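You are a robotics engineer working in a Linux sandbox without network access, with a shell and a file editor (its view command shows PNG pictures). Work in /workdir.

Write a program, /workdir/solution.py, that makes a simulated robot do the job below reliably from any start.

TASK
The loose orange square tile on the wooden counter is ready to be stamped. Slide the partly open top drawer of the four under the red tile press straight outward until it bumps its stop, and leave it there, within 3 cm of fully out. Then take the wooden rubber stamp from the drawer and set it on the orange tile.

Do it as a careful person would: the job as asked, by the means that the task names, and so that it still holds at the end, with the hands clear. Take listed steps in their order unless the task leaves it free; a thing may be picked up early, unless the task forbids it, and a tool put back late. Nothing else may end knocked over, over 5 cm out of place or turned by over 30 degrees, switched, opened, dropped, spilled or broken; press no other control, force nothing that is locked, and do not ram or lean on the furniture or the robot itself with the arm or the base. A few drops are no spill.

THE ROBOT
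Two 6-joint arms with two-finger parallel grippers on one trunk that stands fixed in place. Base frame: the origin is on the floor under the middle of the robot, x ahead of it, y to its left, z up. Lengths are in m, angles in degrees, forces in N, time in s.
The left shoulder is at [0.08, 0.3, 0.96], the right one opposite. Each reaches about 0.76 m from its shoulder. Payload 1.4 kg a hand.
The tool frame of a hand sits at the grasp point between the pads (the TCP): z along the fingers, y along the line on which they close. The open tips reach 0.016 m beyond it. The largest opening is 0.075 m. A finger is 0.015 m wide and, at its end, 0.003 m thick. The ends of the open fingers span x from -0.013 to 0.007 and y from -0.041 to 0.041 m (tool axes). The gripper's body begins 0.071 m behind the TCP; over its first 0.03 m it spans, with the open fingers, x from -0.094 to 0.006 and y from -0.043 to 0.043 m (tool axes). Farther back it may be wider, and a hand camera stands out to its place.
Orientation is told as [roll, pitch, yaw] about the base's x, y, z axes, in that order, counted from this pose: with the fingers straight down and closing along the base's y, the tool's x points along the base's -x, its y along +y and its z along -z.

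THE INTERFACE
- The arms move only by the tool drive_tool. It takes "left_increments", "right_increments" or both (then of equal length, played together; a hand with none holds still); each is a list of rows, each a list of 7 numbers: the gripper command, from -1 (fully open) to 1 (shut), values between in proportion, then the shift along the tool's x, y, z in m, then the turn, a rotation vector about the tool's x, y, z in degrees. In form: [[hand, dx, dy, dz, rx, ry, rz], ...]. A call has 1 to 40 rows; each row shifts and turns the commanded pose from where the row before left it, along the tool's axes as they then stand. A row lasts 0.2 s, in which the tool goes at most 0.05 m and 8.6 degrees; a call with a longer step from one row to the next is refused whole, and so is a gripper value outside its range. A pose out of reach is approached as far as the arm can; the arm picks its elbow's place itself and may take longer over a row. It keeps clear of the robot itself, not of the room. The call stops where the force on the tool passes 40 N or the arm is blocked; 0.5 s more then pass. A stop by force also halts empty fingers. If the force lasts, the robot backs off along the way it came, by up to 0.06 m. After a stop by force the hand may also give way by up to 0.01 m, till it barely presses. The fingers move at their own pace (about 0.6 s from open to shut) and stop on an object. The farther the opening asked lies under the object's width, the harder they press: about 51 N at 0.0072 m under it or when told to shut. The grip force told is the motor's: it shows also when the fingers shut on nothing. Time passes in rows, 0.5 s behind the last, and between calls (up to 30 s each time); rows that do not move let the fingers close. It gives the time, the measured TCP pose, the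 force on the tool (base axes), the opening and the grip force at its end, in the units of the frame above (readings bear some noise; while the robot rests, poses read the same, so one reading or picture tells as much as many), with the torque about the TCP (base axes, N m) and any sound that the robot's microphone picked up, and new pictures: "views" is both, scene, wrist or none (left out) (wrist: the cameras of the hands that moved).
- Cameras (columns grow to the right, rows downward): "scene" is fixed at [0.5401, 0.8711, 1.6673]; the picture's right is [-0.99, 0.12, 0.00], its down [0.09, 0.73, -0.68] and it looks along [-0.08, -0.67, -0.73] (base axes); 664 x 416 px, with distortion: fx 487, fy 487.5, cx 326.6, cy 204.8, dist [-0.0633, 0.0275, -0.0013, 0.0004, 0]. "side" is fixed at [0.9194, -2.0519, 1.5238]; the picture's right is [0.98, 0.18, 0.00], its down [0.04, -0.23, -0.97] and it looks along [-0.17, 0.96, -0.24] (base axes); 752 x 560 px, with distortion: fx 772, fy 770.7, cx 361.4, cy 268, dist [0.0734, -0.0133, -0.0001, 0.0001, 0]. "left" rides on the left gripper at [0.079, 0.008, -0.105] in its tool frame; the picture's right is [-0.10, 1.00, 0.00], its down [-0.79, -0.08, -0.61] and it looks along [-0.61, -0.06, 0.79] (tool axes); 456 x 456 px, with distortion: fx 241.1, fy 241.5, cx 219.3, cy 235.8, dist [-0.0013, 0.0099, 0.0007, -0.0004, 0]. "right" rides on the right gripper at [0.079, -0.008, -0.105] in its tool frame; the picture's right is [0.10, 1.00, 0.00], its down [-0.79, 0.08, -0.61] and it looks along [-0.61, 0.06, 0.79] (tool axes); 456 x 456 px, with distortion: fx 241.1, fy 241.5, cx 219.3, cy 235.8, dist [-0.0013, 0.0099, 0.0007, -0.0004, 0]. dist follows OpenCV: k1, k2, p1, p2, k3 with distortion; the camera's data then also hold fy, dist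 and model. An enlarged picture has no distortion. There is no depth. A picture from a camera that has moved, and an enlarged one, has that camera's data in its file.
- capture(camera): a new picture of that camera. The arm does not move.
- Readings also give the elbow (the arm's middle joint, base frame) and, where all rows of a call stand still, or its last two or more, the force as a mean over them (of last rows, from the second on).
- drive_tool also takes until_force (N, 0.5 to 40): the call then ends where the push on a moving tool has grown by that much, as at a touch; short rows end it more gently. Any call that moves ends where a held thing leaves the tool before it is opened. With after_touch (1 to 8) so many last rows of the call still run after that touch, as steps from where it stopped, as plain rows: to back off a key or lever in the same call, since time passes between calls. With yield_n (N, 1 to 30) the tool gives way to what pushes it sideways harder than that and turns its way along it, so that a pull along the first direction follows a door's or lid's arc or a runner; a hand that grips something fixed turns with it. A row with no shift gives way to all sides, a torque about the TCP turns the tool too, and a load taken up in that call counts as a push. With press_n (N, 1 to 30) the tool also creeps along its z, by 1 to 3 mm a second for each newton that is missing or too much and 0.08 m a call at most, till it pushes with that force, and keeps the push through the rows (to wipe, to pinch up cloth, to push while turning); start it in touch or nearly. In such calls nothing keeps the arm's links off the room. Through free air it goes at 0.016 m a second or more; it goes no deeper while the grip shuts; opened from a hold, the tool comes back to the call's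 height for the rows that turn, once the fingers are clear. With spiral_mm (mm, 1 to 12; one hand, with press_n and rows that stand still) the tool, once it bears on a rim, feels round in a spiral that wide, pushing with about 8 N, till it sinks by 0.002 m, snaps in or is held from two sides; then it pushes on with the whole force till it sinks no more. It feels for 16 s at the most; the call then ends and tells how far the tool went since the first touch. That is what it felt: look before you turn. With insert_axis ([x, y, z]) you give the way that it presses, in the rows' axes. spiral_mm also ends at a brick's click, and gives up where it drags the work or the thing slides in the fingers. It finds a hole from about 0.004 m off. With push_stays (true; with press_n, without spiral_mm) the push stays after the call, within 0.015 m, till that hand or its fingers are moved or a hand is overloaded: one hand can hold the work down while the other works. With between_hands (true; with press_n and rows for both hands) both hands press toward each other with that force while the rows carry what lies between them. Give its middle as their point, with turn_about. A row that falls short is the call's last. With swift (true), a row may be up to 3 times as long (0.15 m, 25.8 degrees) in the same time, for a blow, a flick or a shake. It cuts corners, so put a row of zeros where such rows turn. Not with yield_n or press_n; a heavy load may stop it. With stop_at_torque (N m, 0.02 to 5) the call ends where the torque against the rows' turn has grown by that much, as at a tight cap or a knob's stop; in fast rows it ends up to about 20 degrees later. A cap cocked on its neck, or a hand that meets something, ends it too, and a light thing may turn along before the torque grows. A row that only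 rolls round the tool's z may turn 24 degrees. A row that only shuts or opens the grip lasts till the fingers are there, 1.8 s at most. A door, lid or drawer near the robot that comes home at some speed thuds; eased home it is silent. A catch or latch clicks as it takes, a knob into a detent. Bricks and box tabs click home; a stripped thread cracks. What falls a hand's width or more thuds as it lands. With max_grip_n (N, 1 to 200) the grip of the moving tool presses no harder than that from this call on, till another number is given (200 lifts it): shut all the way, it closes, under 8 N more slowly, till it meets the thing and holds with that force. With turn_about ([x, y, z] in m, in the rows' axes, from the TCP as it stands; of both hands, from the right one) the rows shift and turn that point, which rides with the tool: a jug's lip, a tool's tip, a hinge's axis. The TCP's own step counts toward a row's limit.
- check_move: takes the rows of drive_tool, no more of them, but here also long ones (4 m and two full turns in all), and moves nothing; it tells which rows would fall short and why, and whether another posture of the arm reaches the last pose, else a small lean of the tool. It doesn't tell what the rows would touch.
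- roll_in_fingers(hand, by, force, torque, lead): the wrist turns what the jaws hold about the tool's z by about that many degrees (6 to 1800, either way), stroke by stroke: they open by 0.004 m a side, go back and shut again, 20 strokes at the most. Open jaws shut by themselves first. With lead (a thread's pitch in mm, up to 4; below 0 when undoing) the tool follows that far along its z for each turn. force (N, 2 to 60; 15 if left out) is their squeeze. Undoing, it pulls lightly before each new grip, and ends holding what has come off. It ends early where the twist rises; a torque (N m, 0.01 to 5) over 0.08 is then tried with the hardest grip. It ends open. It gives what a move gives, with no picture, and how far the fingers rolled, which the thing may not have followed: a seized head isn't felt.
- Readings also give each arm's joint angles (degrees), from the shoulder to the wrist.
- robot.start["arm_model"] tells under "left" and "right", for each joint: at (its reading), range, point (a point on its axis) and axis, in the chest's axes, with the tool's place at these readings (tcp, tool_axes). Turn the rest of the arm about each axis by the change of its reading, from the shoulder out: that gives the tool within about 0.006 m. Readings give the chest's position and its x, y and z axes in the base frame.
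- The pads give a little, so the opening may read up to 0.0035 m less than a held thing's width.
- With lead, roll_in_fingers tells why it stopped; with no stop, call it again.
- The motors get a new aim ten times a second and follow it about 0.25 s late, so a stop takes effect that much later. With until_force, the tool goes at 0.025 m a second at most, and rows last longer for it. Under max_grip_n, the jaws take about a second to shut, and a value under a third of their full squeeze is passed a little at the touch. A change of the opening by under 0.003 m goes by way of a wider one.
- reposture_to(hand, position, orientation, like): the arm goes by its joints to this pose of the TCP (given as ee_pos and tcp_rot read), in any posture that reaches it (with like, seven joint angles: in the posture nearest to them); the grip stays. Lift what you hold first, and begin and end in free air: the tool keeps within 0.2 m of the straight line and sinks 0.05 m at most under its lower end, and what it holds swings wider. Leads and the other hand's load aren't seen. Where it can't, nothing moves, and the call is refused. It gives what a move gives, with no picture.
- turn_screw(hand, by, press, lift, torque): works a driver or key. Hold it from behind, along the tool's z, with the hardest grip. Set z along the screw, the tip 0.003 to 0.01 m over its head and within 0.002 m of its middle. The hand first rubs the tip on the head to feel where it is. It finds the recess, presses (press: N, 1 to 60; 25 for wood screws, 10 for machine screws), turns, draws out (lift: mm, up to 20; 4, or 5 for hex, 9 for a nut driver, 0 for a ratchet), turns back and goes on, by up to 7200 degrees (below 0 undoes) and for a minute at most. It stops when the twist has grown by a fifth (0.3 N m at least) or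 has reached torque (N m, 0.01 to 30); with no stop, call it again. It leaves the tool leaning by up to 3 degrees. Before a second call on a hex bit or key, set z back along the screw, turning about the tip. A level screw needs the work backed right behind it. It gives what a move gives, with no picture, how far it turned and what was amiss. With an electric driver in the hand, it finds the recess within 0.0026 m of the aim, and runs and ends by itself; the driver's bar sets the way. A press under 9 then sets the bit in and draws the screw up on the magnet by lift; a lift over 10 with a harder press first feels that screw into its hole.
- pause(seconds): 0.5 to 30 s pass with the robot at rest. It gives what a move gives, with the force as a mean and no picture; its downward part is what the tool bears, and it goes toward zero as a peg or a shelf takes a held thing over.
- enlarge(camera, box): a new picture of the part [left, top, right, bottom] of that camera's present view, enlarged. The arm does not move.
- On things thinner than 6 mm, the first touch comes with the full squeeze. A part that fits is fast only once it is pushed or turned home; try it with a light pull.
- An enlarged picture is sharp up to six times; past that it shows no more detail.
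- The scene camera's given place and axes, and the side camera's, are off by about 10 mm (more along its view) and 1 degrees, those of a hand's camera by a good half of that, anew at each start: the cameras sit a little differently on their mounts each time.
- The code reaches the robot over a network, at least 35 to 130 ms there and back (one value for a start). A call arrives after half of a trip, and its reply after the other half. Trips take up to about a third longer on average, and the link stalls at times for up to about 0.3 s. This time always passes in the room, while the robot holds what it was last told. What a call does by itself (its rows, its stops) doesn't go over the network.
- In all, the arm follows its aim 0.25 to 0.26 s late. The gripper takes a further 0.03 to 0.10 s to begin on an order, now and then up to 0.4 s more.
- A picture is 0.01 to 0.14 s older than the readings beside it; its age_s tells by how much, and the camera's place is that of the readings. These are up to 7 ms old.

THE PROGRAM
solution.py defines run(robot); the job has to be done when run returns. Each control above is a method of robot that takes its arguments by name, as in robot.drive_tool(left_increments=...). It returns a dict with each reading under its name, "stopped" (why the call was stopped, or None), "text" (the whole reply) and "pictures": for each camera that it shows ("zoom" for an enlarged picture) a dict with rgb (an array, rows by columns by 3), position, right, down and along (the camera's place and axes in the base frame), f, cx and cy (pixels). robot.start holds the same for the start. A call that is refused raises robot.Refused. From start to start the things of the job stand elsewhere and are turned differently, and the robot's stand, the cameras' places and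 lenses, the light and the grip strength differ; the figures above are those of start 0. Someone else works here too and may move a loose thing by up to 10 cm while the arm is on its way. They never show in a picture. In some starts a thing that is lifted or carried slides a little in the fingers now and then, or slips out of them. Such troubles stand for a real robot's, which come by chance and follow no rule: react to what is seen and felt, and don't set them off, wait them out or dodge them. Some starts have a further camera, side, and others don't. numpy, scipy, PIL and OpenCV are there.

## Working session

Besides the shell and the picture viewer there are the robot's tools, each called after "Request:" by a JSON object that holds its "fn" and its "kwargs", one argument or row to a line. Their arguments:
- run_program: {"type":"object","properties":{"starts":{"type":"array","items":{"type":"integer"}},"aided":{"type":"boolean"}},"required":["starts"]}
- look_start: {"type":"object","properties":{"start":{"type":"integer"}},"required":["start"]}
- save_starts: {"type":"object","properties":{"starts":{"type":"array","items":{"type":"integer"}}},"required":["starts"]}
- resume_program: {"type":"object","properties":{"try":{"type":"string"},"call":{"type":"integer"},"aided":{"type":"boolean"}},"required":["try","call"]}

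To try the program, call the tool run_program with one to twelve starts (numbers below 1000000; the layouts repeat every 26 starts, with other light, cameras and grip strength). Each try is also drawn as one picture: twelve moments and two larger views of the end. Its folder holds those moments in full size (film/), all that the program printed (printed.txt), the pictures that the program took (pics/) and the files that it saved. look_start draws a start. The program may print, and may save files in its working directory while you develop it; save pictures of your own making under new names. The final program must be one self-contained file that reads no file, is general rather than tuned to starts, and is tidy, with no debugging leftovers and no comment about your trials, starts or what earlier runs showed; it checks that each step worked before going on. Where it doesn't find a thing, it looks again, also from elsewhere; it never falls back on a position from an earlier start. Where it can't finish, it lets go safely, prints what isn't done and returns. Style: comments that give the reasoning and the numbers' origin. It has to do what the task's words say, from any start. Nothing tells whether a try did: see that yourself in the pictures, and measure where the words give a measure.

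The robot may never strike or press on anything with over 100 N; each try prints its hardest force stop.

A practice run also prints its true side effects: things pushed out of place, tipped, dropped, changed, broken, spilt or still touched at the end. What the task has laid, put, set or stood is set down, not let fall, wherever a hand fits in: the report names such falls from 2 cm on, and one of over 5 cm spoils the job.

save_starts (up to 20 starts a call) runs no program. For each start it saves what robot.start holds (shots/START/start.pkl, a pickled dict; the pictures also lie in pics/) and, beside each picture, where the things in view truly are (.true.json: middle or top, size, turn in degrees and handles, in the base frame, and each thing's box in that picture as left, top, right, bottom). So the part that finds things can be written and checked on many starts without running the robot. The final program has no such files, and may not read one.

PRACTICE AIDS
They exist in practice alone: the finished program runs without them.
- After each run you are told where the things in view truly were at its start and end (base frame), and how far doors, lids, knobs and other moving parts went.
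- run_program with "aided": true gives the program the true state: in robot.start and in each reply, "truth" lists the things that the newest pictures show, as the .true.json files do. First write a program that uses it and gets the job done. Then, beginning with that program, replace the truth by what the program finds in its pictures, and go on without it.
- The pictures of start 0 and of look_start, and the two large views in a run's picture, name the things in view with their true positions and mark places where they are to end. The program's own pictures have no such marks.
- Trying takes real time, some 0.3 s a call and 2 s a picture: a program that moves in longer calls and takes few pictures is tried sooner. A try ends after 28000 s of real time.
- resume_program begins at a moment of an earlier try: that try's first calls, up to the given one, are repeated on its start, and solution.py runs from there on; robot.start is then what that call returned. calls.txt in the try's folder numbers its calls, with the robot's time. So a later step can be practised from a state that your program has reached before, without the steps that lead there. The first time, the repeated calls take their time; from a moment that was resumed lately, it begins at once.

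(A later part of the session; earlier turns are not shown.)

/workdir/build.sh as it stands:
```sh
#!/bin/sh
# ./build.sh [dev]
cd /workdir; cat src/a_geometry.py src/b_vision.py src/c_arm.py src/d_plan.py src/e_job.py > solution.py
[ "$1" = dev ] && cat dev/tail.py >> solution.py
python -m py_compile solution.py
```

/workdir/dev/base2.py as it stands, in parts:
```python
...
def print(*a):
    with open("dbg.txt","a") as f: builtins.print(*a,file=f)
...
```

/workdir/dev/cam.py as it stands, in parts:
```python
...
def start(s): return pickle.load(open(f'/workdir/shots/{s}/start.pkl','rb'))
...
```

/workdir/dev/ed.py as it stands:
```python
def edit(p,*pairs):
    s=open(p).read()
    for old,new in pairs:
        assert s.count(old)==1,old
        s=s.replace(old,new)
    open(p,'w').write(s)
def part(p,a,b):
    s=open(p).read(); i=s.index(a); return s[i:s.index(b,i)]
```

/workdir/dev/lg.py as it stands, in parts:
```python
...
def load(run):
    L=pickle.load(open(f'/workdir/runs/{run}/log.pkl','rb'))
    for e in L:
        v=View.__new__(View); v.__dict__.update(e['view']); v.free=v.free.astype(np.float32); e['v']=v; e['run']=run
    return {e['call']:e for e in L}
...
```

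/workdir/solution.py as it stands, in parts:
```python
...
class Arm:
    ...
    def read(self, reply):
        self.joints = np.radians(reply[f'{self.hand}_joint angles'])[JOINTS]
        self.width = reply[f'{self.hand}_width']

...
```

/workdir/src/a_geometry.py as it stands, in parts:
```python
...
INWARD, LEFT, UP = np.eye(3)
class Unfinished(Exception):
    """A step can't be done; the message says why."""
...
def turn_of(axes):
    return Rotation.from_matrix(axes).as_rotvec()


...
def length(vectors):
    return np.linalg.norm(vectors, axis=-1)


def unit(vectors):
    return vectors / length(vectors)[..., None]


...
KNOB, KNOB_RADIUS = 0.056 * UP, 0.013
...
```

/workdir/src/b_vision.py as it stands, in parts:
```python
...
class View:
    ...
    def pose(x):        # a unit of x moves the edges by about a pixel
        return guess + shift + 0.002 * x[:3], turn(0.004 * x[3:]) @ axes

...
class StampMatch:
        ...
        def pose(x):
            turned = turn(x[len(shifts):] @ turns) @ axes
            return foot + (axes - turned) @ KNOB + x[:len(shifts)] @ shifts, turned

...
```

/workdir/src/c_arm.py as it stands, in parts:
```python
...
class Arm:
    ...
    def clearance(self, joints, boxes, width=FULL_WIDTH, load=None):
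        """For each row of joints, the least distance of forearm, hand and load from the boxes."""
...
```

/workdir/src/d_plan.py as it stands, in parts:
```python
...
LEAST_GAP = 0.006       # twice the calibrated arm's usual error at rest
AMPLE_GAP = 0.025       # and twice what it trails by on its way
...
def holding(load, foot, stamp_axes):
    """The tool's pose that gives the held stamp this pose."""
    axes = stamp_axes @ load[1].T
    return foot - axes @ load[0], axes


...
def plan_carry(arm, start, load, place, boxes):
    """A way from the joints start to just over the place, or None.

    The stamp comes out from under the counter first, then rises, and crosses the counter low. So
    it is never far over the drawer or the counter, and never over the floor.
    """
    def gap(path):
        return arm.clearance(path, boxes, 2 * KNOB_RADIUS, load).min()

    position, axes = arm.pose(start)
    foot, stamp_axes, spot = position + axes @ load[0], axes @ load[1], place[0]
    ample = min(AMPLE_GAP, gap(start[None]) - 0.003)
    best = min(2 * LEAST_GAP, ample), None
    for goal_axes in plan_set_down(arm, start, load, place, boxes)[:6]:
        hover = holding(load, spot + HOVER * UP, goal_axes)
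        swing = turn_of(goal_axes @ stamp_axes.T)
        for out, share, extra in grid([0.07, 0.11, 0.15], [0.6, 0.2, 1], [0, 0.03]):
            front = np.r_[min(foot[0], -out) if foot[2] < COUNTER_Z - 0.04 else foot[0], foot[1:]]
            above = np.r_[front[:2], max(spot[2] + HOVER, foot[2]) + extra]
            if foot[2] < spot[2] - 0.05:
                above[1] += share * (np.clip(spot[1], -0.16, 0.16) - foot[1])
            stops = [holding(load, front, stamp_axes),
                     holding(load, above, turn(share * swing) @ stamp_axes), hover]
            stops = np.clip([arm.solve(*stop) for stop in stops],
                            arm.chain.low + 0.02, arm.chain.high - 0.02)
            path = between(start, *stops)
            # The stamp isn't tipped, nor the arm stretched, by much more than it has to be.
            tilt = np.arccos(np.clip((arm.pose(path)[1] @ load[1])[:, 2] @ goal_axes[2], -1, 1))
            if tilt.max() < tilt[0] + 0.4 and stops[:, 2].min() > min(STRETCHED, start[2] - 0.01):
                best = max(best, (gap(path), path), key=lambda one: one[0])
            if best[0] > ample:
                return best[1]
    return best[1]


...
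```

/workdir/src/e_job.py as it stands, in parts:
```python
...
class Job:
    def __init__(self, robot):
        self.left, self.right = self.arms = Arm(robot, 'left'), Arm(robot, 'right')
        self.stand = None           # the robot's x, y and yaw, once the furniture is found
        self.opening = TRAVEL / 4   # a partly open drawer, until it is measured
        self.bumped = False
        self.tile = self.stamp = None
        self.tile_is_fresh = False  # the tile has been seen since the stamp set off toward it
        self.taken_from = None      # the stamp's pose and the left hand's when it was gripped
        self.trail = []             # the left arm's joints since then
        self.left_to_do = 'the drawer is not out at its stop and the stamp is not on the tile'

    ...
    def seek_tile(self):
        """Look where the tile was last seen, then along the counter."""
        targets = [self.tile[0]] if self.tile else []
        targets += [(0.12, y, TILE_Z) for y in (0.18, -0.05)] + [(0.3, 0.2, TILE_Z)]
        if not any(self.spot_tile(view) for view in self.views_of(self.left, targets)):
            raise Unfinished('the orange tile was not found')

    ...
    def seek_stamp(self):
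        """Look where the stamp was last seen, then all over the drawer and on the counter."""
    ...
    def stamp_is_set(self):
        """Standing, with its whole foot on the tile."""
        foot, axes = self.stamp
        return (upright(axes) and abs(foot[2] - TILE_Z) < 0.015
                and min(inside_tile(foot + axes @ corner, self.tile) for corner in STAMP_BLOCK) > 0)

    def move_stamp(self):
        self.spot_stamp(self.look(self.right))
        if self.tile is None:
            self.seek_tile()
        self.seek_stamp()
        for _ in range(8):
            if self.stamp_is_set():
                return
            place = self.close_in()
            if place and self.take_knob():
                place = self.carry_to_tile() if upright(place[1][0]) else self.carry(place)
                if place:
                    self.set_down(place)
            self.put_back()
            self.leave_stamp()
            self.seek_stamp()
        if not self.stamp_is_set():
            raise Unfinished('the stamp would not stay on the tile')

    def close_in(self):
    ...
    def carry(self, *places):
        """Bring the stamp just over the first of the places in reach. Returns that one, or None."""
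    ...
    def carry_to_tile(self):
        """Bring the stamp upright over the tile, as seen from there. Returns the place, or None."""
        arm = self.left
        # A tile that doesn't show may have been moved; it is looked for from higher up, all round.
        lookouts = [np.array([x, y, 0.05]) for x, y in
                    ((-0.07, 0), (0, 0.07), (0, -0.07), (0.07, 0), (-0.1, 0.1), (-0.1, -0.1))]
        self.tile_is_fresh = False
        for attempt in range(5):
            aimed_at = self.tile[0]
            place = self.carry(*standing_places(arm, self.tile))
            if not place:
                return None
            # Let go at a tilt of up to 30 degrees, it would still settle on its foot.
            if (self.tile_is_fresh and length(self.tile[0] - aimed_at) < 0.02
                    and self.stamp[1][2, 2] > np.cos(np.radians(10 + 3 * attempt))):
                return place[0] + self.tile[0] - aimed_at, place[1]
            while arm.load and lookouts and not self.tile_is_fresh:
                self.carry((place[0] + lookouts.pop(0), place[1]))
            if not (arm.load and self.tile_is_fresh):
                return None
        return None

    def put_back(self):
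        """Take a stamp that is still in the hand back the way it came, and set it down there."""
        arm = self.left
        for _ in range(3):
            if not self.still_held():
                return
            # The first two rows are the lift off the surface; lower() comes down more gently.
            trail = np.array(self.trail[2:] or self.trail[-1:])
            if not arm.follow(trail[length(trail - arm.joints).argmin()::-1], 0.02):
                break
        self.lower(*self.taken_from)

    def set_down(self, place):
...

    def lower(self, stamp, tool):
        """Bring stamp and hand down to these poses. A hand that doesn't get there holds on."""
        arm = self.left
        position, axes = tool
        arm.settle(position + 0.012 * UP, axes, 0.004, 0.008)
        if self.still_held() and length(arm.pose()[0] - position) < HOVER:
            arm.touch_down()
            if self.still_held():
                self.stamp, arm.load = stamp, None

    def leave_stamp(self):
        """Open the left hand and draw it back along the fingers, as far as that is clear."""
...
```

```bash
cd /workdir; cat > /tmp/e5.py <<'E'
import sys; sys.path.insert(0,'dev')
from ed import *
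edit('src/d_plan.py',
("""    def gap(path):
        return arm.clearance(path, boxes, 2 * KNOB_RADIUS, load).min()

    position, axes = arm.pose(start)
    foot, stamp_axes, spot = position + axes @ load[0], axes @ load[1], place[0]
    ample = min(AMPLE_GAP, gap(start[None]) - 0.003)
    best = min(2 * LEAST_GAP, ample), None
""","""    position, axes = arm.pose(start)
    foot, stamp_axes, spot = position + axes @ load[0], axes @ load[1], place[0]
    at_start = min(AMPLE_GAP, arm.clearance(start[None], boxes, 2 * KNOB_RADIUS, load)[0] - 0.003)

    def room(path):
        \"\"\"The least gap, or 0 if too small. A tight start is made allowance for over 0.08 m.\"\"\"
        gaps = arm.clearance(path, boxes, 2 * KNOB_RADIUS, load)
        near = length(arm.pose(path)[0] - position) < 0.08
        return (gaps + near * (AMPLE_GAP - at_start)).min() * (gaps.min() > min(2 * LEAST_GAP, at_start))

    best = 0, None
"""),
("""                best = max(best, (gap(path), path), key=lambda one: one[0])
            if best[0] > ample:
""","""                best = max(best, (room(path), path), key=lambda one: one[0])
            if best[0] > AMPLE_GAP:
"""),
("""        return (gaps + near * (AMPLE_GAP - at_start)).min() * (gaps.min() > min(2 * LEAST_GAP, at_start))
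""","""        if gaps.min() < min(2 * LEAST_GAP, at_start):
            return 0
        return (gaps + near * (AMPLE_GAP - at_start)).min()
"""))
edit('src/e_job.py',
(part('src/e_job.py',"        # A tile that doesn't show may have been moved","        self.tile_is_fresh = False\n        for attempt"),
"""        # A tile that doesn't show may have been moved. The camera looks ahead past the stamp, so it
        # is looked for from these places, ahead and to the left as the fingers point.
        lookouts = [(-0.08, 0), (0, 0.08), (0.07, 0.08), (0, -0.08), (-0.15, 0)]
"""),
("""            while arm.load and lookouts and not self.tile_is_fresh:
                self.carry((place[0] + lookouts.pop(0), place[1]))
""","""            ahead = unit(arm.pose()[1][:, 2] * [1, 1, 0])
            while arm.load and lookouts and not self.tile_is_fresh:
                shift = np.c_[ahead, np.cross(UP, ahead)] @ lookouts.pop(0)
                self.carry((place[0] + shift, place[1]))
"""),
("""        if self.tile is None:
            self.seek_tile()
        self.seek_stamp()
        for _ in range(8):
            if self.stamp_is_set():
                return
""","""        for _ in range(8):
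            if not self.tile_is_fresh:
                self.seek_tile()
            self.seek_stamp()
            if self.stamp_is_set():
                return
"""),
("""            self.leave_stamp()
            self.seek_stamp()
        if not self.stamp_is_set():
            raise Unfinished('the stamp would not stay on the tile')
""","""            self.leave_stamp()
        raise Unfinished('the stamp was not seen to stand on the tile after eight tries')
"""),
("""        stamp, tool""","""        stamp, tool""") if False else ("""        self.lower(*self.taken_from)
""","""        # The hand makes up for a swing of the stamp, but only by 20 degrees: room is scarce there.
        stamp, tool = self.taken_from
        righted = holding(arm.load, *stamp)
        self.lower(stamp, righted if length(turn_of(righted[1] @ tool[1].T)) < np.radians(20) else tool)
"""),
)
E
python /tmp/e5.py; ./build.sh;  awk 'length>103{print FILENAME": "FNR": "length}' src/*.py; cd dev && (time timeout 560 python y7.py 0 > /tmp/y0.txt & timeout 560 python y7.py 1 > /tmp/y1.txt; wait; cat /tmp/y0.txt /tmp/y1.txt | sort -n | sed 's/stamp.*grip/grip/; s/\[\[.*//; s/\[\]//; s/  */ /g')
```

```text
src/e_job.py: 380: 104
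 0 grip -25 45 150 sl 21 gap 25 mg 7 | shift 0 place 12 45 151 sl 20 gap 36 mg 17 | moved 9/10 
 1 grip 5 35 0 sl 0 gap 26 mg 21 | shift 0 place 18 35 0 sl 0 gap 47 mg 38 | moved 10/10 
 2 grip -15 40 165 sl 11 gap 18 mg 3 | shift 0 place 1 40 165 sl 11 gap 38 mg 15 | moved 10/10 
 3 grip -20 35 0 sl 0 gap 30 mg 32 | shift 0 place -9 35 0 sl 0 gap 45 mg 25 | moved 10/10 
 4 grip -25 40 150 sl 23 gap 16 mg 2 | shift 0 place 3 41 153 sl 20 gap 29 mg 13 | moved 10/10 
 5 grip -45 40 0 sl 0 gap 42 mg 64 | shift 0 place -20 40 0 sl 0 gap 49 mg 46 | moved 10/10 
 6 grip -50 35 0 sl 0 gap 30 mg 51 | shift 0 place -18 35 0 sl 0 gap 43 mg 67 | moved 10/10 
 7 grip -5 45 -0 sl -0 gap 27 mg 48 | shift 0 place -15 45 0 sl 0 gap 49 mg 37 | moved 10/10 
 8 grip -35 45 142 sl 25 gap 19 mg 3 | shift 0 place -5 47 150 sl 20 gap 41 mg 2 | moved 7/10 
 9 grip -5 40 -0 sl -0 gap 43 mg 14 | shift 0 place -3 40 0 sl 0 gap 49 mg 31 | moved 10/10 
10 grip 5 40 -0 sl -0 gap 25 mg 23 | shift 0 place -9 40 0 sl 0 gap 49 mg 36 | moved 10/10 
11 grip 20 35 0 sl 0 gap 16 mg 24 | shift 0 place 1 35 0 sl 0 gap 40 mg 28 | moved 10/10 
12 grip -5 40 -0 sl -0 gap 34 mg 32 | shift 0 place -29 40 0 sl 0 gap 49 mg 29 | moved 9/10 
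13 grip -0 45 180 sl 0 gap 34 mg 6 | shift 0 place 13 45 -180 sl -0 gap 37 mg 6 | moved 4/10 
14 grip 0 40 0 sl 0 gap 43 mg 40 | shift 0 place 4 40 0 sl 0 gap 49 mg 29 | moved 10/10 
15 grip 0 30 0 sl 0 gap 12 mg 7 | shift 0 place -32 30 0 sl 0 gap 33 mg 25 | moved 5/10 
16 grip -15 45 -0 sl 0 gap 49 mg 22 | shift 0 place -1 45 0 sl 0 gap 49 mg 30 | moved 9/10 
17 grip 5 45 180 sl 0 gap 34 mg 3 | shift 0 place 22 45 -180 sl -0 gap 38 mg 7 | moved 7/10 
18 grip -90 55 0 sl 0 gap 28 mg 16 | shift 0 place -38 55 0 sl 0 gap 49 mg 23 | moved 5/10 
19 grip 0 35 0 sl 0 gap 25 mg 36 | shift 0 place 6 35 0 sl 0 gap 42 mg 44 | moved 10/10 
20 grip 10 45 180 sl 0 gap 25 mg 11 | shift 0 place 16 45 -180 sl -0 gap 42 mg 9 | moved 10/10 
21 grip 20 40 0 sl 0 gap 18 mg 21 | shift 0 place -22 40 0 sl 0 gap 49 mg 25 | moved 5/10 
22 grip -5 35 0 sl -0 gap 22 mg 20 | shift 0 place -32 35 0 sl 0 gap 50 mg 27 | moved 7/10 
23 grip 5 50 180 sl 0 gap 28 mg 15 | shift 0 place 11 50 -180 sl -0 gap 48 mg 9 | moved 10/10 
24 grip -10 40 173 sl 6 gap 21 mg 10 | shift 0 place -2 40 173 sl 6 gap 30 mg 3 | moved 9/10 
25 grip -50 25 -38 sl -33 gap 21 mg 13 | shift 0 place -15 28 -23 sl -20 gap 42 mg 54 | moved 10/10 
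real	0m7.583s
user	0m6.920s
sys	0m0.537s
```

```bash
cd /workdir; python - <<'E'
import sys; sys.path.insert(0,'dev')
from ed import *
edit('src/e_job.py',
("""        righted = holding(arm.load, *stamp)
        self.lower(stamp, righted if length(turn_of(righted[1] @ tool[1].T)) < np.radians(20) else tool)
""","""        righted = holding(arm.load, *stamp)
        swing = np.degrees(length(turn_of(righted[1] @ tool[1].T)))
        self.lower(stamp, righted if swing < 20 else tool)
"""))
E
./build.sh dev; cat dev/stale.py >> solution.py
```

```text
(no output)
```

Request:
{"fn": "run_program", "kwargs": {
  "starts": [4,25,19,8],
  "aided": true
}}

```text
start 4: the program ran to its end; ended at 220 s after 109 calls; force stops 0; side effects: none; picture: runs/029_start4/film.png
truly, at the start (base frame, m): top counter drawer middle [0.819, 0.207, 0.779], slid to 0.1 (shut 0.0, open 0.475); terracotta tile middle [0.638, 0.324, 0.915], turned 72.0 degrees; small ring mould middle [0.759, 0.331, 0.632], turned 45.0 degrees
truly, at the end (base frame, m): top counter drawer middle [0.554, -0.058, 0.779], slid to 0.4749 (shut 0.0, open 0.475); rubber stamp middle [0.648, 0.331, 0.956], turned -41.0 degrees; terracotta tile middle [0.639, 0.325, 0.915], turned 71.0 degrees; press ram middle [0.82, 0.283, 1.048], slid to -0.0 (shut 0.0, open 0.05); round-end wooden modelling tool middle [0.518, 0.132, 0.762], turned 45.0 degrees; pointed wooden modelling tool middle [0.561, 0.09, 0.762], turned 47.0 degrees; press lever middle [0.916, 0.271, 1.218], turned to -0.0 degrees (shut 0.0, open 100.0); slant-end wooden modelling tool middle [0.603, 0.047, 0.762], turned 49.0 degrees; pencil middle [0.565, -0.118, 0.763], turned 48.0 degrees
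truly, parts that move: top counter drawer slides from 0 (shut) to 475 (open) mm: 100 at the start, 100 to 475 on the way, 474.9 at the end; press ram slides from 0 (shut) to 50 (open) mm: -0 at the start, -0 to -0 on the way, -0 at the end; second counter drawer slides from 0 (shut) to 475 (open) mm: 0 at the start, 0 to 0 on the way, 0 at the end; press lever turns from 0 (shut) to 100 (open) degrees: -0 at the start, -0 to -0 on the way, -0 at the end; third counter drawer slides from 0 (shut) to 475 (open) mm: 0 at the start, 0 to 0 on the way, 0 at the end
The drawer is out at its stop and the stamp stands on the tile.

start 25: the program ran to its end; ended at 207 s after 107 calls; force stops 0; side effects: none; picture: runs/029_start25/film.png
truly, at the start (base frame, m): top counter drawer middle [0.89, 0.207, 0.779], slid to 0.1 (shut 0.0, open 0.475); rubber stamp middle [1.015, 0.305, 0.795], turned 37.0 degrees; terracotta tile middle [0.675, 0.318, 0.915], turned -48.0 degrees
truly, at the end (base frame, m): top counter drawer middle [0.625, -0.058, 0.779], slid to 0.475 (shut 0.0, open 0.475); rubber stamp middle [0.68, 0.316, 0.956], turned 67.0 degrees; terracotta tile middle [0.675, 0.318, 0.915], turned -48.0 degrees; press ram middle [0.891, 0.283, 1.048], slid to -0.0 (shut 0.0, open 0.05); round-end wooden modelling tool middle [0.465, 0.009, 0.762], turned 45.0 degrees; pointed wooden modelling tool middle [0.508, -0.034, 0.762], turned 47.0 degrees; slant-end wooden modelling tool middle [0.55, -0.076, 0.762], turned 49.0 degrees
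truly, parts that move: top counter drawer slides from 0 (shut) to 475 (open) mm: 100 at the start, 100 to 475 on the way, 475 at the end; press ram slides from 0 (shut) to 50 (open) mm: -0 at the start, -0 to -0 on the way, -0 at the end; second counter drawer slides from 0 (shut) to 475 (open) mm: 0 at the start, 0 to 0 on the way, 0 at the end; press lever turns from 0 (shut) to 100 (open) degrees: -0 at the start, -0 to -0 on the way, -0 at the end
The drawer is out at its stop and the stamp stands on the tile.

start 19: the program ran to its end; ended at 201 s after 112 calls; force stops 0; side effects: none; picture: runs/029_start19/film.png
truly, at the start (base frame, m): top counter drawer middle [0.784, 0.171, 0.779], slid to 0.1 (shut 0.0, open 0.475); terracotta tile middle [0.606, 0.33, 0.915], turned 134.0 degrees; round-end wooden modelling tool middle [0.607, 0.221, 0.762], turned 45.0 degrees; pointed wooden modelling tool middle [0.649, 0.178, 0.762], turned 47.0 degrees; slant-end wooden modelling tool middle [0.692, 0.136, 0.762], turned 49.0 degrees; press ram middle [0.785, 0.247, 1.048], slid to -0.0 (shut 0.0, open 0.05)
truly, at the end (base frame, m): top counter drawer middle [0.519, -0.094, 0.779], slid to 0.4749 (shut 0.0, open 0.475); rubber stamp middle [0.599, 0.323, 0.956], turned 89.0 degrees; terracotta tile middle [0.606, 0.33, 0.915], turned 134.0 degrees; press ram middle [0.785, 0.247, 1.048], slid to -0.0 (shut 0.0, open 0.05); slant-end wooden modelling tool middle [0.426, -0.129, 0.762], turned 49.0 degrees; pencil middle [0.53, -0.153, 0.763], turned 48.0 degrees; pointed wooden modelling tool middle [0.384, -0.087, 0.762], turned 47.0 degrees; press lever middle [0.88, 0.236, 1.218], turned to -0.0 degrees (shut 0.0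, open 100.0); round-end wooden modelling tool middle [0.342, -0.044, 0.762], turned 45.0 degrees
truly, parts that move: top counter drawer slides from 0 (shut) to 475 (open) mm: 100 at the start, 100 to 475 on the way, 474.9 at the end; press ram slides from 0 (shut) to 50 (open) mm: -0 at the start, -0 to -0 on the way, -0 at the end; second counter drawer slides from 0 (shut) to 475 (open) mm: 0 at the start, 0 to 0 on the way, 0 at the end; third counter drawer slides from 0 (shut) to 475 (open) mm: 0 at the start, 0 to 0 on the way, 0 at the end; press lever turns from 0 (shut) to 100 (open) degrees: -0 at the start, -0 to -0 on the way, -0 at the end
The drawer is out at its stop and the stamp stands on the tile.

start 8: the program ran to its end; ended at 210 s after 104 calls; force stops 0; side effects: none; picture: runs/029_start8/film.png
truly, at the start (base frame, m): top counter drawer middle [0.819, 0.207, 0.779], slid to 0.1 (shut 0.0, open 0.475); rubber stamp middle [0.977, 0.357, 0.795], turned 145.0 degrees; terracotta tile middle [0.682, 0.385, 0.915], turned -153.0 degrees; round-end wooden modelling tool middle [0.715, 0.329, 0.762], turned 45.0 degrees; pointed wooden modelling tool middle [0.757, 0.286, 0.762], turned 47.0 degrees; slant-end wooden modelling tool middle [0.8, 0.244, 0.762], turned 49.0 degrees; small ring mould middle [0.759, 0.331, 0.632], turned 45.0 degrees
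truly, at the end (base frame, m): top counter drawer middle [0.554, -0.058, 0.779], slid to 0.4748 (shut 0.0, open 0.475); rubber stamp middle [0.688, 0.39, 0.956], turned 167.0 degrees; terracotta tile middle [0.683, 0.386, 0.915], turned -153.0 degrees; press ram middle [0.82, 0.283, 1.048], slid to -0.0 (shut 0.0, open 0.05); press lever middle [0.916, 0.271, 1.218], turned to -0.0 degrees (shut 0.0, open 100.0); round-end wooden modelling tool middle [0.45, 0.064, 0.762], turned 45.0 degrees; pencil middle [0.565, -0.118, 0.763], turned 48.0 degrees; pointed wooden modelling tool middle [0.492, 0.021, 0.762], turned 47.0 degrees
truly, parts that move: top counter drawer slides from 0 (shut) to 475 (open) mm: 100 at the start, 100 to 475 on the way, 474.8 at the end; press ram slides from 0 (shut) to 50 (open) mm: -0 at the start, -0 to -0 on the way, -0 at the end; second counter drawer slides from 0 (shut) to 475 (open) mm: 0 at the start, 0 to 0 on the way, 0 at the end; third counter drawer slides from 0 (shut) to 475 (open) mm: 0 at the start, 0 to 0 on the way, 0 at the end; press lever turns from 0 (shut) to 100 (open) degrees: -0 at the start, -0 to -0 on the way, -0 at the end
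The drawer is out at its stop and the stamp stands on the tile.
```

```bash
cd /workdir; ./build.sh; grep -c "dbg\|pickle\|open(\|truth" solution.py; md5sum solution.py; cp solution.py dev/solution_030.py
```

```text
0
83353610234bb9526f5ef2ffff855c2c  solution.py
```

Request:
{"fn": "run_program", "kwargs": {
  "starts": [312,314,316,320,323,325,327,329,330,333,334,337]
}}

```text
start 312: the program ran to its end; ended at 120 s after 70 calls; force stops 0; side effects: none; picture: runs/030_start312/film.png
truly, at the start (base frame, m): top counter drawer middle [0.784, 0.242, 0.779], slid to 0.1 (shut 0.0, open 0.475); rubber stamp middle [0.957, 0.362, 0.795], turned 34.0 degrees; terracotta tile middle [0.627, 0.407, 0.915], turned -14.0 degrees; round-end wooden modelling tool middle [0.743, 0.428, 0.762], turned 45.0 degrees; pointed wooden modelling tool middle [0.786, 0.385, 0.762], turned 47.0 degrees; press ram middle [0.785, 0.318, 1.048], slid to -0.0 (shut 0.0, open 0.05); pencil middle [0.795, 0.182, 0.763], turned 48.0 degrees
truly, at the end (base frame, m): top counter drawer middle [0.519, -0.023, 0.779], slid to 0.475 (shut 0.0, open 0.475); rubber stamp middle [0.631, 0.402, 0.956], turned 62.0 degrees; terracotta tile middle [0.628, 0.407, 0.915], turned -14.0 degrees; press ram middle [0.785, 0.318, 1.048], slid to -0.0 (shut 0.0, open 0.05); press lever middle [0.88, 0.307, 1.218], turned to -0.0 degrees (shut 0.0, open 100.0); round-end wooden modelling tool middle [0.478, 0.163, 0.762], turned 45.0 degrees; pointed wooden modelling tool middle [0.52, 0.12, 0.762], turned 47.0 degrees; pencil middle [0.53, -0.083, 0.763], turned 48.0 degrees; slant-end wooden modelling tool middle [0.563, 0.078, 0.762], turned 49.0 degrees
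truly, parts that move: top counter drawer slides from 0 (shut) to 475 (open) mm: 100 at the start, 99.9 to 475 on the way, 475 at the end; press ram slides from 0 (shut) to 50 (open) mm: -0 at the start, -0 to -0 on the way, -0 at the end; second counter drawer slides from 0 (shut) to 475 (open) mm: 0 at the start, 0 to 0 on the way, 0 at the end; press lever turns from 0 (shut) to 100 (open) degrees: -0 at the start, -0 to -0 on the way, -0 at the end; third counter drawer slides from 0 (shut) to 475 (open) mm: 0 at the start, 0 to 0 on the way, 0 at the end
The drawer is out at its stop and the stamp stands on the tile.

start 314: the program ran to its end; ended at 126 s after 68 calls; force stops 0; side effects: none; picture: runs/030_start314/film.png
truly, at the start (base frame, m): top counter drawer middle [0.784, 0.171, 0.779], slid to 0.1 (shut 0.0, open 0.475); rubber stamp middle [0.936, 0.357, 0.795], turned -31.0 degrees; terracotta tile middle [0.616, 0.206, 0.915], turned 138.0 degrees; round-end wooden modelling tool middle [0.74, 0.354, 0.762], turned 45.0 degrees; pointed wooden modelling tool middle [0.783, 0.312, 0.762], turned 47.0 degrees; press ram middle [0.785, 0.247, 1.048], slid to -0.0 (shut 0.0, open 0.05)
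truly, at the end (base frame, m): top counter drawer middle [0.519, -0.094, 0.779], slid to 0.4749 (shut 0.0, open 0.475); rubber stamp middle [0.618, 0.208, 0.956], turned -13.0 degrees; terracotta tile middle [0.617, 0.206, 0.915], turned 138.0 degrees; press ram middle [0.785, 0.247, 1.048], slid to -0.0 (shut 0.0, open 0.05); round-end wooden modelling tool middle [0.475, 0.089, 0.762], turned 45.0 degrees; press lever middle [0.88, 0.236, 1.218], turned to -0.0 degrees (shut 0.0, open 100.0); pointed wooden modelling tool middle [0.518, 0.047, 0.762], turned 47.0 degrees; pencil middle [0.53, -0.153, 0.763], turned 48.0 degrees; slant-end wooden modelling tool middle [0.56, 0.004, 0.762], turned 49.0 degrees; ruler middle [0.636, -0.175, 0.761], turned 45.0 degrees
truly, parts that move: top counter drawer slides from 0 (shut) to 475 (open) mm: 100 at the start, 100 to 474.9 on the way, 474.9 at the end; press ram slides from 0 (shut) to 50 (open) mm: -0 at the start, -0 to -0 on the way, -0 at the end; second counter drawer slides from 0 (shut) to 475 (open) mm: 0 at the start, 0 to 0 on the way, 0 at the end; third counter drawer slides from 0 (shut) to 475 (open) mm: 0 at the start, 0 to 0 on the way, 0 at the end; press lever turns from 0 (shut) to 100 (open) degrees: -0 at the start, -0 to -0 on the way, -0 at the end
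The drawer is out at its stop and the stamp stands on the tile.

start 316: the program ran to its end; ended at 122 s after 65 calls; force stops 0; side effects: none; picture: runs/030_start316/film.png
truly, at the start (base frame, m): top counter drawer middle [0.819, 0.207, 0.779], slid to 0.1 (shut 0.0, open 0.475); terracotta tile middle [0.638, 0.324, 0.915], turned 72.0 degrees; small ring mould middle [0.759, 0.331, 0.632], turned 45.0 degrees
truly, at the end (base frame, m): top counter drawer middle [0.554, -0.058, 0.779], slid to 0.475 (shut 0.0, open 0.475); rubber stamp middle [0.643, 0.327, 0.956], turned -50.0 degrees; terracotta tile middle [0.639, 0.325, 0.915], turned 71.0 degrees; press ram middle [0.82, 0.283, 1.048], slid to -0.0 (shut 0.0, open 0.05); round-end wooden modelling tool middle [0.518, 0.132, 0.762], turned 45.0 degrees; pointed wooden modelling tool middle [0.561, 0.09, 0.762], turned 47.0 degrees; press lever middle [0.916, 0.271, 1.218], turned to -0.0 degrees (shut 0.0, open 100.0); slant-end wooden modelling tool middle [0.603, 0.047, 0.762], turned 49.0 degrees; pencil middle [0.565, -0.118, 0.763], turned 48.0 degrees
truly, parts that move: top counter drawer slides from 0 (shut) to 475 (open) mm: 100 at the start, 100 to 475 on the way, 475 at the end; press ram slides from 0 (shut) to 50 (open) mm: -0 at the start, -0 to -0 on the way, -0 at the end; second counter drawer slides from 0 (shut) to 475 (open) mm: 0 at the start, 0 to 0 on the way, 0 at the end; press lever turns from 0 (shut) to 100 (open) degrees: -0 at the start, -0 to -0 on the way, -0 at the end; third counter drawer slides from 0 (shut) to 475 (open) mm: 0 at the start, 0 to 0 on the way, 0 at the end
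The drawer is out at its stop and the stamp stands on the tile.

start 320: the program ran to its end; ended at 131 s after 69 calls; force stops 0; side effects: none; picture: runs/030_start320/film.png
truly, at the start (base frame, m): top counter drawer middle [0.819, 0.207, 0.779], slid to 0.1 (shut 0.0, open 0.475); rubber stamp middle [0.977, 0.357, 0.795], turned 145.0 degrees; terracotta tile middle [0.682, 0.385, 0.915], turned -153.0 degrees; round-end wooden modelling tool middle [0.715, 0.329, 0.762], turned 45.0 degrees; pointed wooden modelling tool middle [0.757, 0.286, 0.762], turned 47.0 degrees; slant-end wooden modelling tool middle [0.8, 0.244, 0.762], turned 49.0 degrees
truly, at the end (base frame, m): top counter drawer middle [0.554, -0.058, 0.779], slid to 0.4748 (shut 0.0, open 0.475); rubber stamp middle [0.694, 0.391, 0.956], turned 176.0 degrees; terracotta tile middle [0.685, 0.387, 0.915], turned -154.0 degrees; press ram middle [0.82, 0.283, 1.048], slid to -0.0 (shut 0.0, open 0.05); press lever middle [0.916, 0.271, 1.218], turned to -0.0 degrees (shut 0.0, open 100.0); round-end wooden modelling tool middle [0.45, 0.064, 0.762], turned 45.0 degrees; pencil middle [0.565, -0.118, 0.763], turned 48.0 degrees; pointed wooden modelling tool middle [0.492, 0.021, 0.762], turned 47.0 degrees
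truly, parts that move: top counter drawer slides from 0 (shut) to 475 (open) mm: 100 at the start, 100 to 475 on the way, 474.8 at the end; press ram slides from 0 (shut) to 50 (open) mm: -0 at the start, -0 to -0 on the way, -0 at the end; second counter drawer slides from 0 (shut) to 475 (open) mm: 0 at the start, 0 to 0 on the way, 0 at the end; third counter drawer slides from 0 (shut) to 475 (open) mm: 0 at the start, 0 to 0 on the way, 0 at the end; press lever turns from 0 (shut) to 100 (open) degrees: -0 at the start, -0 to -0 on the way, -0 at the end
The drawer is out at its stop and the stamp stands on the tile.

start 323: the program ran to its end; ended at 115 s after 65 calls; force stops 0; side effects: none; picture: runs/030_start323/film.png
truly, at the start (base frame, m): top counter drawer middle [0.784, 0.242, 0.779], slid to 0.1 (shut 0.0, open 0.475); terracotta tile middle [0.665, 0.424, 0.915], turned 158.0 degrees; round-end wooden modelling tool middle [0.678, 0.299, 0.762], turned 45.0 degrees; pointed wooden modelling tool middle [0.721, 0.257, 0.762], turned 47.0 degrees; slant-end wooden modelling tool middle [0.763, 0.214, 0.762], turned 49.0 degrees; press ram middle [0.785, 0.318, 1.048], slid to -0.0 (shut 0.0, open 0.05); pencil middle [0.795, 0.182, 0.763], turned 48.0 degrees
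truly, at the end (base frame, m): top counter drawer middle [0.518, -0.023, 0.779], slid to 0.475 (shut 0.0, open 0.475); rubber stamp middle [0.664, 0.423, 0.956], turned 93.0 degrees; terracotta tile middle [0.665, 0.425, 0.915], turned 158.0 degrees; press ram middle [0.785, 0.318, 1.048], slid to -0.0 (shut 0.0, open 0.05); press lever middle [0.88, 0.307, 1.218], turned to -0.0 degrees (shut 0.0, open 100.0); pencil middle [0.53, -0.083, 0.763], turned 48.0 degrees
truly, parts that move: top counter drawer slides from 0 (shut) to 475 (open) mm: 100 at the start, 100 to 475 on the way, 475 at the end; press ram slides from 0 (shut) to 50 (open) mm: -0 at the start, -0 to -0 on the way, -0 at the end; second counter drawer slides from 0 (shut) to 475 (open) mm: 0 at the start, 0 to 0 on the way, 0 at the end; press lever turns from 0 (shut) to 100 (open) degrees: -0 at the start, -0 to -0 on the way, -0 at the end
The drawer is out at its stop and the stamp stands on the tile.

start 325: the program ran to its end; ended at 128 s after 71 calls; force stops 0; side effects: none; picture: runs/030_start325/film.png
truly, at the start (base frame, m): top counter drawer middle [0.819, 0.207, 0.779], slid to 0.1 (shut 0.0, open 0.475); terracotta tile middle [0.605, 0.293, 0.915], turned 157.0 degrees; round-end wooden modelling tool middle [0.658, 0.319, 0.762], turned 45.0 degrees; pointed wooden modelling tool middle [0.701, 0.276, 0.762], turned 47.0 degrees; slant-end wooden modelling tool middle [0.743, 0.234, 0.762], turned 49.0 degrees; small ring mould middle [0.759, 0.331, 0.632], turned 45.0 degrees
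truly, at the end (base frame, m): top counter drawer middle [0.554, -0.058, 0.779], slid to 0.475 (shut 0.0, open 0.475); rubber stamp middle [0.609, 0.294, 0.956], turned -20.0 degrees; terracotta tile middle [0.606, 0.293, 0.915], turned 157.0 degrees; press ram middle [0.82, 0.283, 1.048], slid to -0.0 (shut 0.0, open 0.05); round-end wooden modelling tool middle [0.393, 0.054, 0.762], turned 45.0 degrees; pointed wooden modelling tool middle [0.436, 0.011, 0.762], turned 47.0 degrees; press lever middle [0.916, 0.271, 1.218], turned to -0.0 degrees (shut 0.0, open 100.0); pencil middle [0.565, -0.118, 0.763], turned 48.0 degrees; slant-end wooden modelling tool middle [0.478, -0.031, 0.762], turned 49.0 degrees
truly, parts that move: top counter drawer slides from 0 (shut) to 475 (open) mm: 100 at the start, 100 to 475 on the way, 475 at the end; press ram slides from 0 (shut) to 50 (open) mm: -0 at the start, -0 to -0 on the way, -0 at the end; second counter drawer slides from 0 (shut) to 475 (open) mm: 0 at the start, 0 to 0 on the way, 0 at the end; press lever turns from 0 (shut) to 100 (open) degrees: -0 at the start, -0 to -0 on the way, -0 at the end; third counter drawer slides from 0 (shut) to 475 (open) mm: 0 at the start, 0 to 0 on the way, 0 at the end
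The drawer is out at its stop and the stamp stands on the tile.

start 327: the program ran to its end; ended at 115 s after 65 calls; force stops 0; side effects: none; picture: runs/030_start327/film.png
truly, at the start (base frame, m): top counter drawer middle [0.89, 0.207, 0.779], slid to 0.1 (shut 0.0, open 0.475); terracotta tile middle [0.732, 0.367, 0.915], turned 66.0 degrees; round-end wooden modelling tool middle [0.73, 0.273, 0.762], turned 45.0 degrees; pointed wooden modelling tool middle [0.772, 0.231, 0.762], turned 47.0 degrees
truly, at the end (base frame, m): top counter drawer middle [0.625, -0.058, 0.779], slid to 0.475 (shut 0.0, open 0.475); rubber stamp middle [0.725, 0.37, 0.956], turned 54.0 degrees; terracotta tile middle [0.733, 0.367, 0.915], turned 66.0 degrees; press ram middle [0.891, 0.283, 1.048], slid to -0.0 (shut 0.0, open 0.05); press lever middle [0.986, 0.271, 1.218], turned to -0.0 degrees (shut 0.0, open 100.0)
truly, parts that move: top counter drawer slides from 0 (shut) to 475 (open) mm: 100 at the start, 100 to 475 on the way, 475 at the end; press ram slides from 0 (shut) to 50 (open) mm: -0 at the start, -0 to -0 on the way, -0 at the end; second counter drawer slides from 0 (shut) to 475 (open) mm: 0 at the start, 0 to 0 on the way, 0 at the end; third counter drawer slides from 0 (shut) to 475 (open) mm: 0 at the start, 0 to 0 on the way, 0 at the end; press lever turns from 0 (shut) to 100 (open) degrees: -0 at the start, -0 to -0 on the way, -0 at the end
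The drawer is out at its stop and the stamp stands on the tile.

start 329: the program ran to its end; ended at 125 s after 66 calls; force stops 0; side effects: none; picture: runs/030_start329/film.png
truly, at the start (base frame, m): top counter drawer middle [0.819, 0.277, 0.779], slid to 0.1 (shut 0.0, open 0.475); terracotta tile middle [0.605, 0.368, 0.915], turned 36.0 degrees; round-end wooden modelling tool middle [0.704, 0.388, 0.762], turned 45.0 degrees; pointed wooden modelling tool middle [0.746, 0.346, 0.762], turned 47.0 degrees; slant-end wooden modelling tool middle [0.788, 0.303, 0.762], turned 49.0 degrees
truly, at the end (base frame, m): top counter drawer middle [0.554, 0.012, 0.779], slid to 0.475 (shut 0.0, open 0.475); rubber stamp middle [0.607, 0.372, 0.956], turned -135.0 degrees; terracotta tile middle [0.606, 0.368, 0.915], turned 36.0 degrees; press ram middle [0.82, 0.354, 1.048], slid to -0.0 (shut 0.0, open 0.05); round-end wooden modelling tool middle [0.438, 0.123, 0.762], turned 45.0 degrees; pointed wooden modelling tool middle [0.481, 0.081, 0.762], turned 47.0 degrees; slant-end wooden modelling tool middle [0.523, 0.038, 0.762], turned 49.0 degrees; press lever middle [0.916, 0.342, 1.218], turned to -0.0 degrees (shut 0.0, open 100.0)
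truly, parts that move: top counter drawer slides from 0 (shut) to 475 (open) mm: 100 at the start, 100 to 475 on the way, 475 at the end; press ram slides from 0 (shut) to 50 (open) mm: -0 at the start, -0 to -0 on the way, -0 at the end; second counter drawer slides from 0 (shut) to 475 (open) mm: 0 at the start, 0 to 0 on the way, 0 at the end; third counter drawer slides from 0 (shut) to 475 (open) mm: 0 at the start, 0 to 0 on the way, 0 at the end; press lever turns from 0 (shut) to 100 (open) degrees: -0 at the start, -0 to -0 on the way, -0 at the end
The drawer is out at its stop and the stamp stands on the tile.

start 330: the program ran to its end; ended at 117 s after 67 calls; force stops 0; side effects: none; picture: runs/030_start330/film.png
truly, at the start (base frame, m): top counter drawer middle [0.819, 0.277, 0.779], slid to 0.1 (shut 0.0, open 0.475); terracotta tile middle [0.62, 0.366, 0.915], turned -170.0 degrees; slant-end wooden modelling tool middle [0.738, 0.253, 0.762], turned 49.0 degrees
truly, at the end (base frame, m): top counter drawer middle [0.554, 0.012, 0.779], slid to 0.475 (shut 0.0, open 0.475); rubber stamp middle [0.624, 0.367, 0.956], turned 117.0 degrees; terracotta tile middle [0.62, 0.366, 0.915], turned -170.0 degrees; press ram middle [0.82, 0.354, 1.048], slid to -0.0 (shut 0.0, open 0.05); press lever middle [0.916, 0.342, 1.218], turned to -0.0 degrees (shut 0.0, open 100.0); round-end wooden modelling tool middle [0.388, 0.073, 0.762], turned 45.0 degrees; pointed wooden modelling tool middle [0.431, 0.03, 0.762], turned 47.0 degrees
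truly, parts that move: top counter drawer slides from 0 (shut) to 475 (open) mm: 100 at the start, 100 to 475 on the way, 475 at the end; press ram slides from 0 (shut) to 50 (open) mm: -0 at the start, -0 to -0 on the way, -0 at the end; second counter drawer slides from 0 (shut) to 475 (open) mm: 0 at the start, 0 to 0 on the way, 0 at the end; press lever turns from 0 (shut) to 100 (open) degrees: -0 at the start, -0 to -0 on the way, -0 at the end
The drawer is out at its stop and the stamp stands on the tile.

start 333: the program ran to its end; ended at 125 s after 69 calls; force stops 0; side effects: none; picture: runs/030_start333/film.png
truly, at the start (base frame, m): top counter drawer middle [0.854, 0.242, 0.779], slid to 0.1 (shut 0.0, open 0.475); terracotta tile middle [0.681, 0.394, 0.915], turned -60.0 degrees; round-end wooden modelling tool middle [0.682, 0.366, 0.762], turned 45.0 degrees; pointed wooden modelling tool middle [0.724, 0.324, 0.762], turned 47.0 degrees; slant-end wooden modelling tool middle [0.767, 0.281, 0.762], turned 49.0 degrees
truly, at the end (base frame, m): top counter drawer middle [0.589, -0.023, 0.779], slid to 0.475 (shut 0.0, open 0.475); rubber stamp middle [0.682, 0.394, 0.956], turned 132.0 degrees; terracotta tile middle [0.682, 0.394, 0.915], turned -60.0 degrees; press ram middle [0.856, 0.318, 1.048], slid to -0.0 (shut 0.0, open 0.05); press lever middle [0.951, 0.307, 1.218], turned to -0.0 degrees (shut 0.0, open 100.0); round-end wooden modelling tool middle [0.416, 0.101, 0.762], turned 45.0 degrees; pointed wooden modelling tool middle [0.459, 0.059, 0.762], turned 47.0 degrees
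truly, parts that move: top counter drawer slides from 0 (shut) to 475 (open) mm: 100 at the start, 100 to 475 on the way, 475 at the end; press ram slides from 0 (shut) to 50 (open) mm: -0 at the start, -0 to -0 on the way, -0 at the end; second counter drawer slides from 0 (shut) to 475 (open) mm: 0 at the start, 0 to 0 on the way, 0 at the end; press lever turns from 0 (shut) to 100 (open) degrees: -0 at the start, -0 to -0 on the way, -0 at the end
The drawer is out at its stop and the stamp stands on the tile.

start 334: the program ran to its end; ended at 122 s after 71 calls; force stops 0; side effects: none; picture: runs/030_start334/film.png
truly, at the start (base frame, m): top counter drawer middle [0.819, 0.207, 0.779], slid to 0.1 (shut 0.0, open 0.475); terracotta tile middle [0.69, 0.194, 0.915], turned -45.0 degrees; round-end wooden modelling tool middle [0.752, 0.366, 0.762], turned 45.0 degrees; pointed wooden modelling tool middle [0.795, 0.324, 0.762], turned 47.0 degrees; small ring mould middle [0.759, 0.331, 0.632], turned 45.0 degrees
truly, at the end (base frame, m): top counter drawer middle [0.554, -0.058, 0.779], slid to 0.475 (shut 0.0, open 0.475); rubber stamp middle [0.696, 0.196, 0.956], turned -128.0 degrees; terracotta tile middle [0.69, 0.194, 0.915], turned -45.0 degrees; press ram middle [0.82, 0.283, 1.048], slid to -0.0 (shut 0.0, open 0.05); round-end wooden modelling tool middle [0.487, 0.101, 0.762], turned 45.0 degrees; pointed wooden modelling tool middle [0.53, 0.059, 0.762], turned 47.0 degrees; press lever middle [0.916, 0.271, 1.218], turned to -0.0 degrees (shut 0.0, open 100.0); slant-end wooden modelling tool middle [0.572, 0.016, 0.762], turned 49.0 degrees; pencil middle [0.565, -0.118, 0.763], turned 48.0 degrees
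truly, parts that move: top counter drawer slides from 0 (shut) to 475 (open) mm: 100 at the start, 100 to 475 on the way, 475 at the end; press ram slides from 0 (shut) to 50 (open) mm: -0 at the start, -0 to -0 on the way, -0 at the end; second counter drawer slides from 0 (shut) to 475 (open) mm: 0 at the start, 0 to 0 on the way, 0 at the end; third counter drawer slides from 0 (shut) to 475 (open) mm: 0 at the start, 0 to 0 on the way, 0 at the end; press lever turns from 0 (shut) to 100 (open) degrees: -0 at the start, -0 to -0 on the way, -0 at the end
The drawer is out at its stop and the stamp stands on the tile.

start 337: the program ran to its end; ended at 123 s after 66 calls; force stops 0; side effects: none; picture: runs/030_start337/film.png
truly, at the start (base frame, m): top counter drawer middle [0.89, 0.207, 0.779], slid to 0.1 (shut 0.0, open 0.475); rubber stamp middle [1.015, 0.305, 0.795], turned 37.0 degrees; terracotta tile middle [0.675, 0.318, 0.915], turned -48.0 degrees; round-end wooden modelling tool middle [0.73, 0.274, 0.762], turned 45.0 degrees; pointed wooden modelling tool middle [0.773, 0.231, 0.762], turned 47.0 degrees
truly, at the end (base frame, m): top counter drawer middle [0.625, -0.058, 0.779], slid to 0.475 (shut 0.0, open 0.475); rubber stamp middle [0.68, 0.319, 0.956], turned 69.0 degrees; terracotta tile middle [0.676, 0.318, 0.915], turned -48.0 degrees; press ram middle [0.891, 0.283, 1.048], slid to -0.0 (shut 0.0, open 0.05); round-end wooden modelling tool middle [0.465, 0.009, 0.762], turned 45.0 degrees; pointed wooden modelling tool middle [0.508, -0.034, 0.762], turned 47.0 degrees
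truly, parts that move: top counter drawer slides from 0 (shut) to 475 (open) mm: 100 at the start, 100 to 475 on the way, 475 at the end; press ram slides from 0 (shut) to 50 (open) mm: -0 at the start, -0 to -0 on the way, -0 at the end; second counter drawer slides from 0 (shut) to 475 (open) mm: 0 at the start, 0 to 0 on the way, 0 at the end; press lever turns from 0 (shut) to 100 (open) degrees: -0 at the start, -0 to -0 on the way, -0 at the end
The drawer is out at its stop and the stamp stands on the tile.
```

```bash
cd /workdir; md5sum solution.py dev/solution_030.py; grep -n -i "start [0-9]\|trial\|earlier run\|debug\|TODO" solution.py; grep -n "print(" solution.py; python - <<'E'
import ast,re
s=open('/workdir/solution.py').read(); t=ast.parse(s)
names=set()
for n in ast.walk(t):
    if isinstance(n,(ast.FunctionDef,ast.ClassDef)): names.add(n.name)
for n in t.body:
    if isinstance(n,ast.Assign):
        for x in ast.walk(n.targets[0]):
            if isinstance(x,ast.Name): names.add(x.id)
    if isinstance(n,(ast.Import,ast.ImportFrom)): names|={a.asname or a.name for a in n.names}
print('unused:',[n for n in names if len(re.findall(r'\b'+n+r'\b',s))<2])
print('longest line',max(map(len,s.split('\n'))))
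E
```

```text
83353610234bb9526f5ef2ffff855c2c  solution.py
83353610234bb9526f5ef2ffff855c2c  dev/solution_030.py
1643:        print('The drawer is out at its stop and the stamp stands on the tile.')
1645:        print(f'Not done: {job.left_to_do}, because {trouble}.')
unused: []
longest line 103
```

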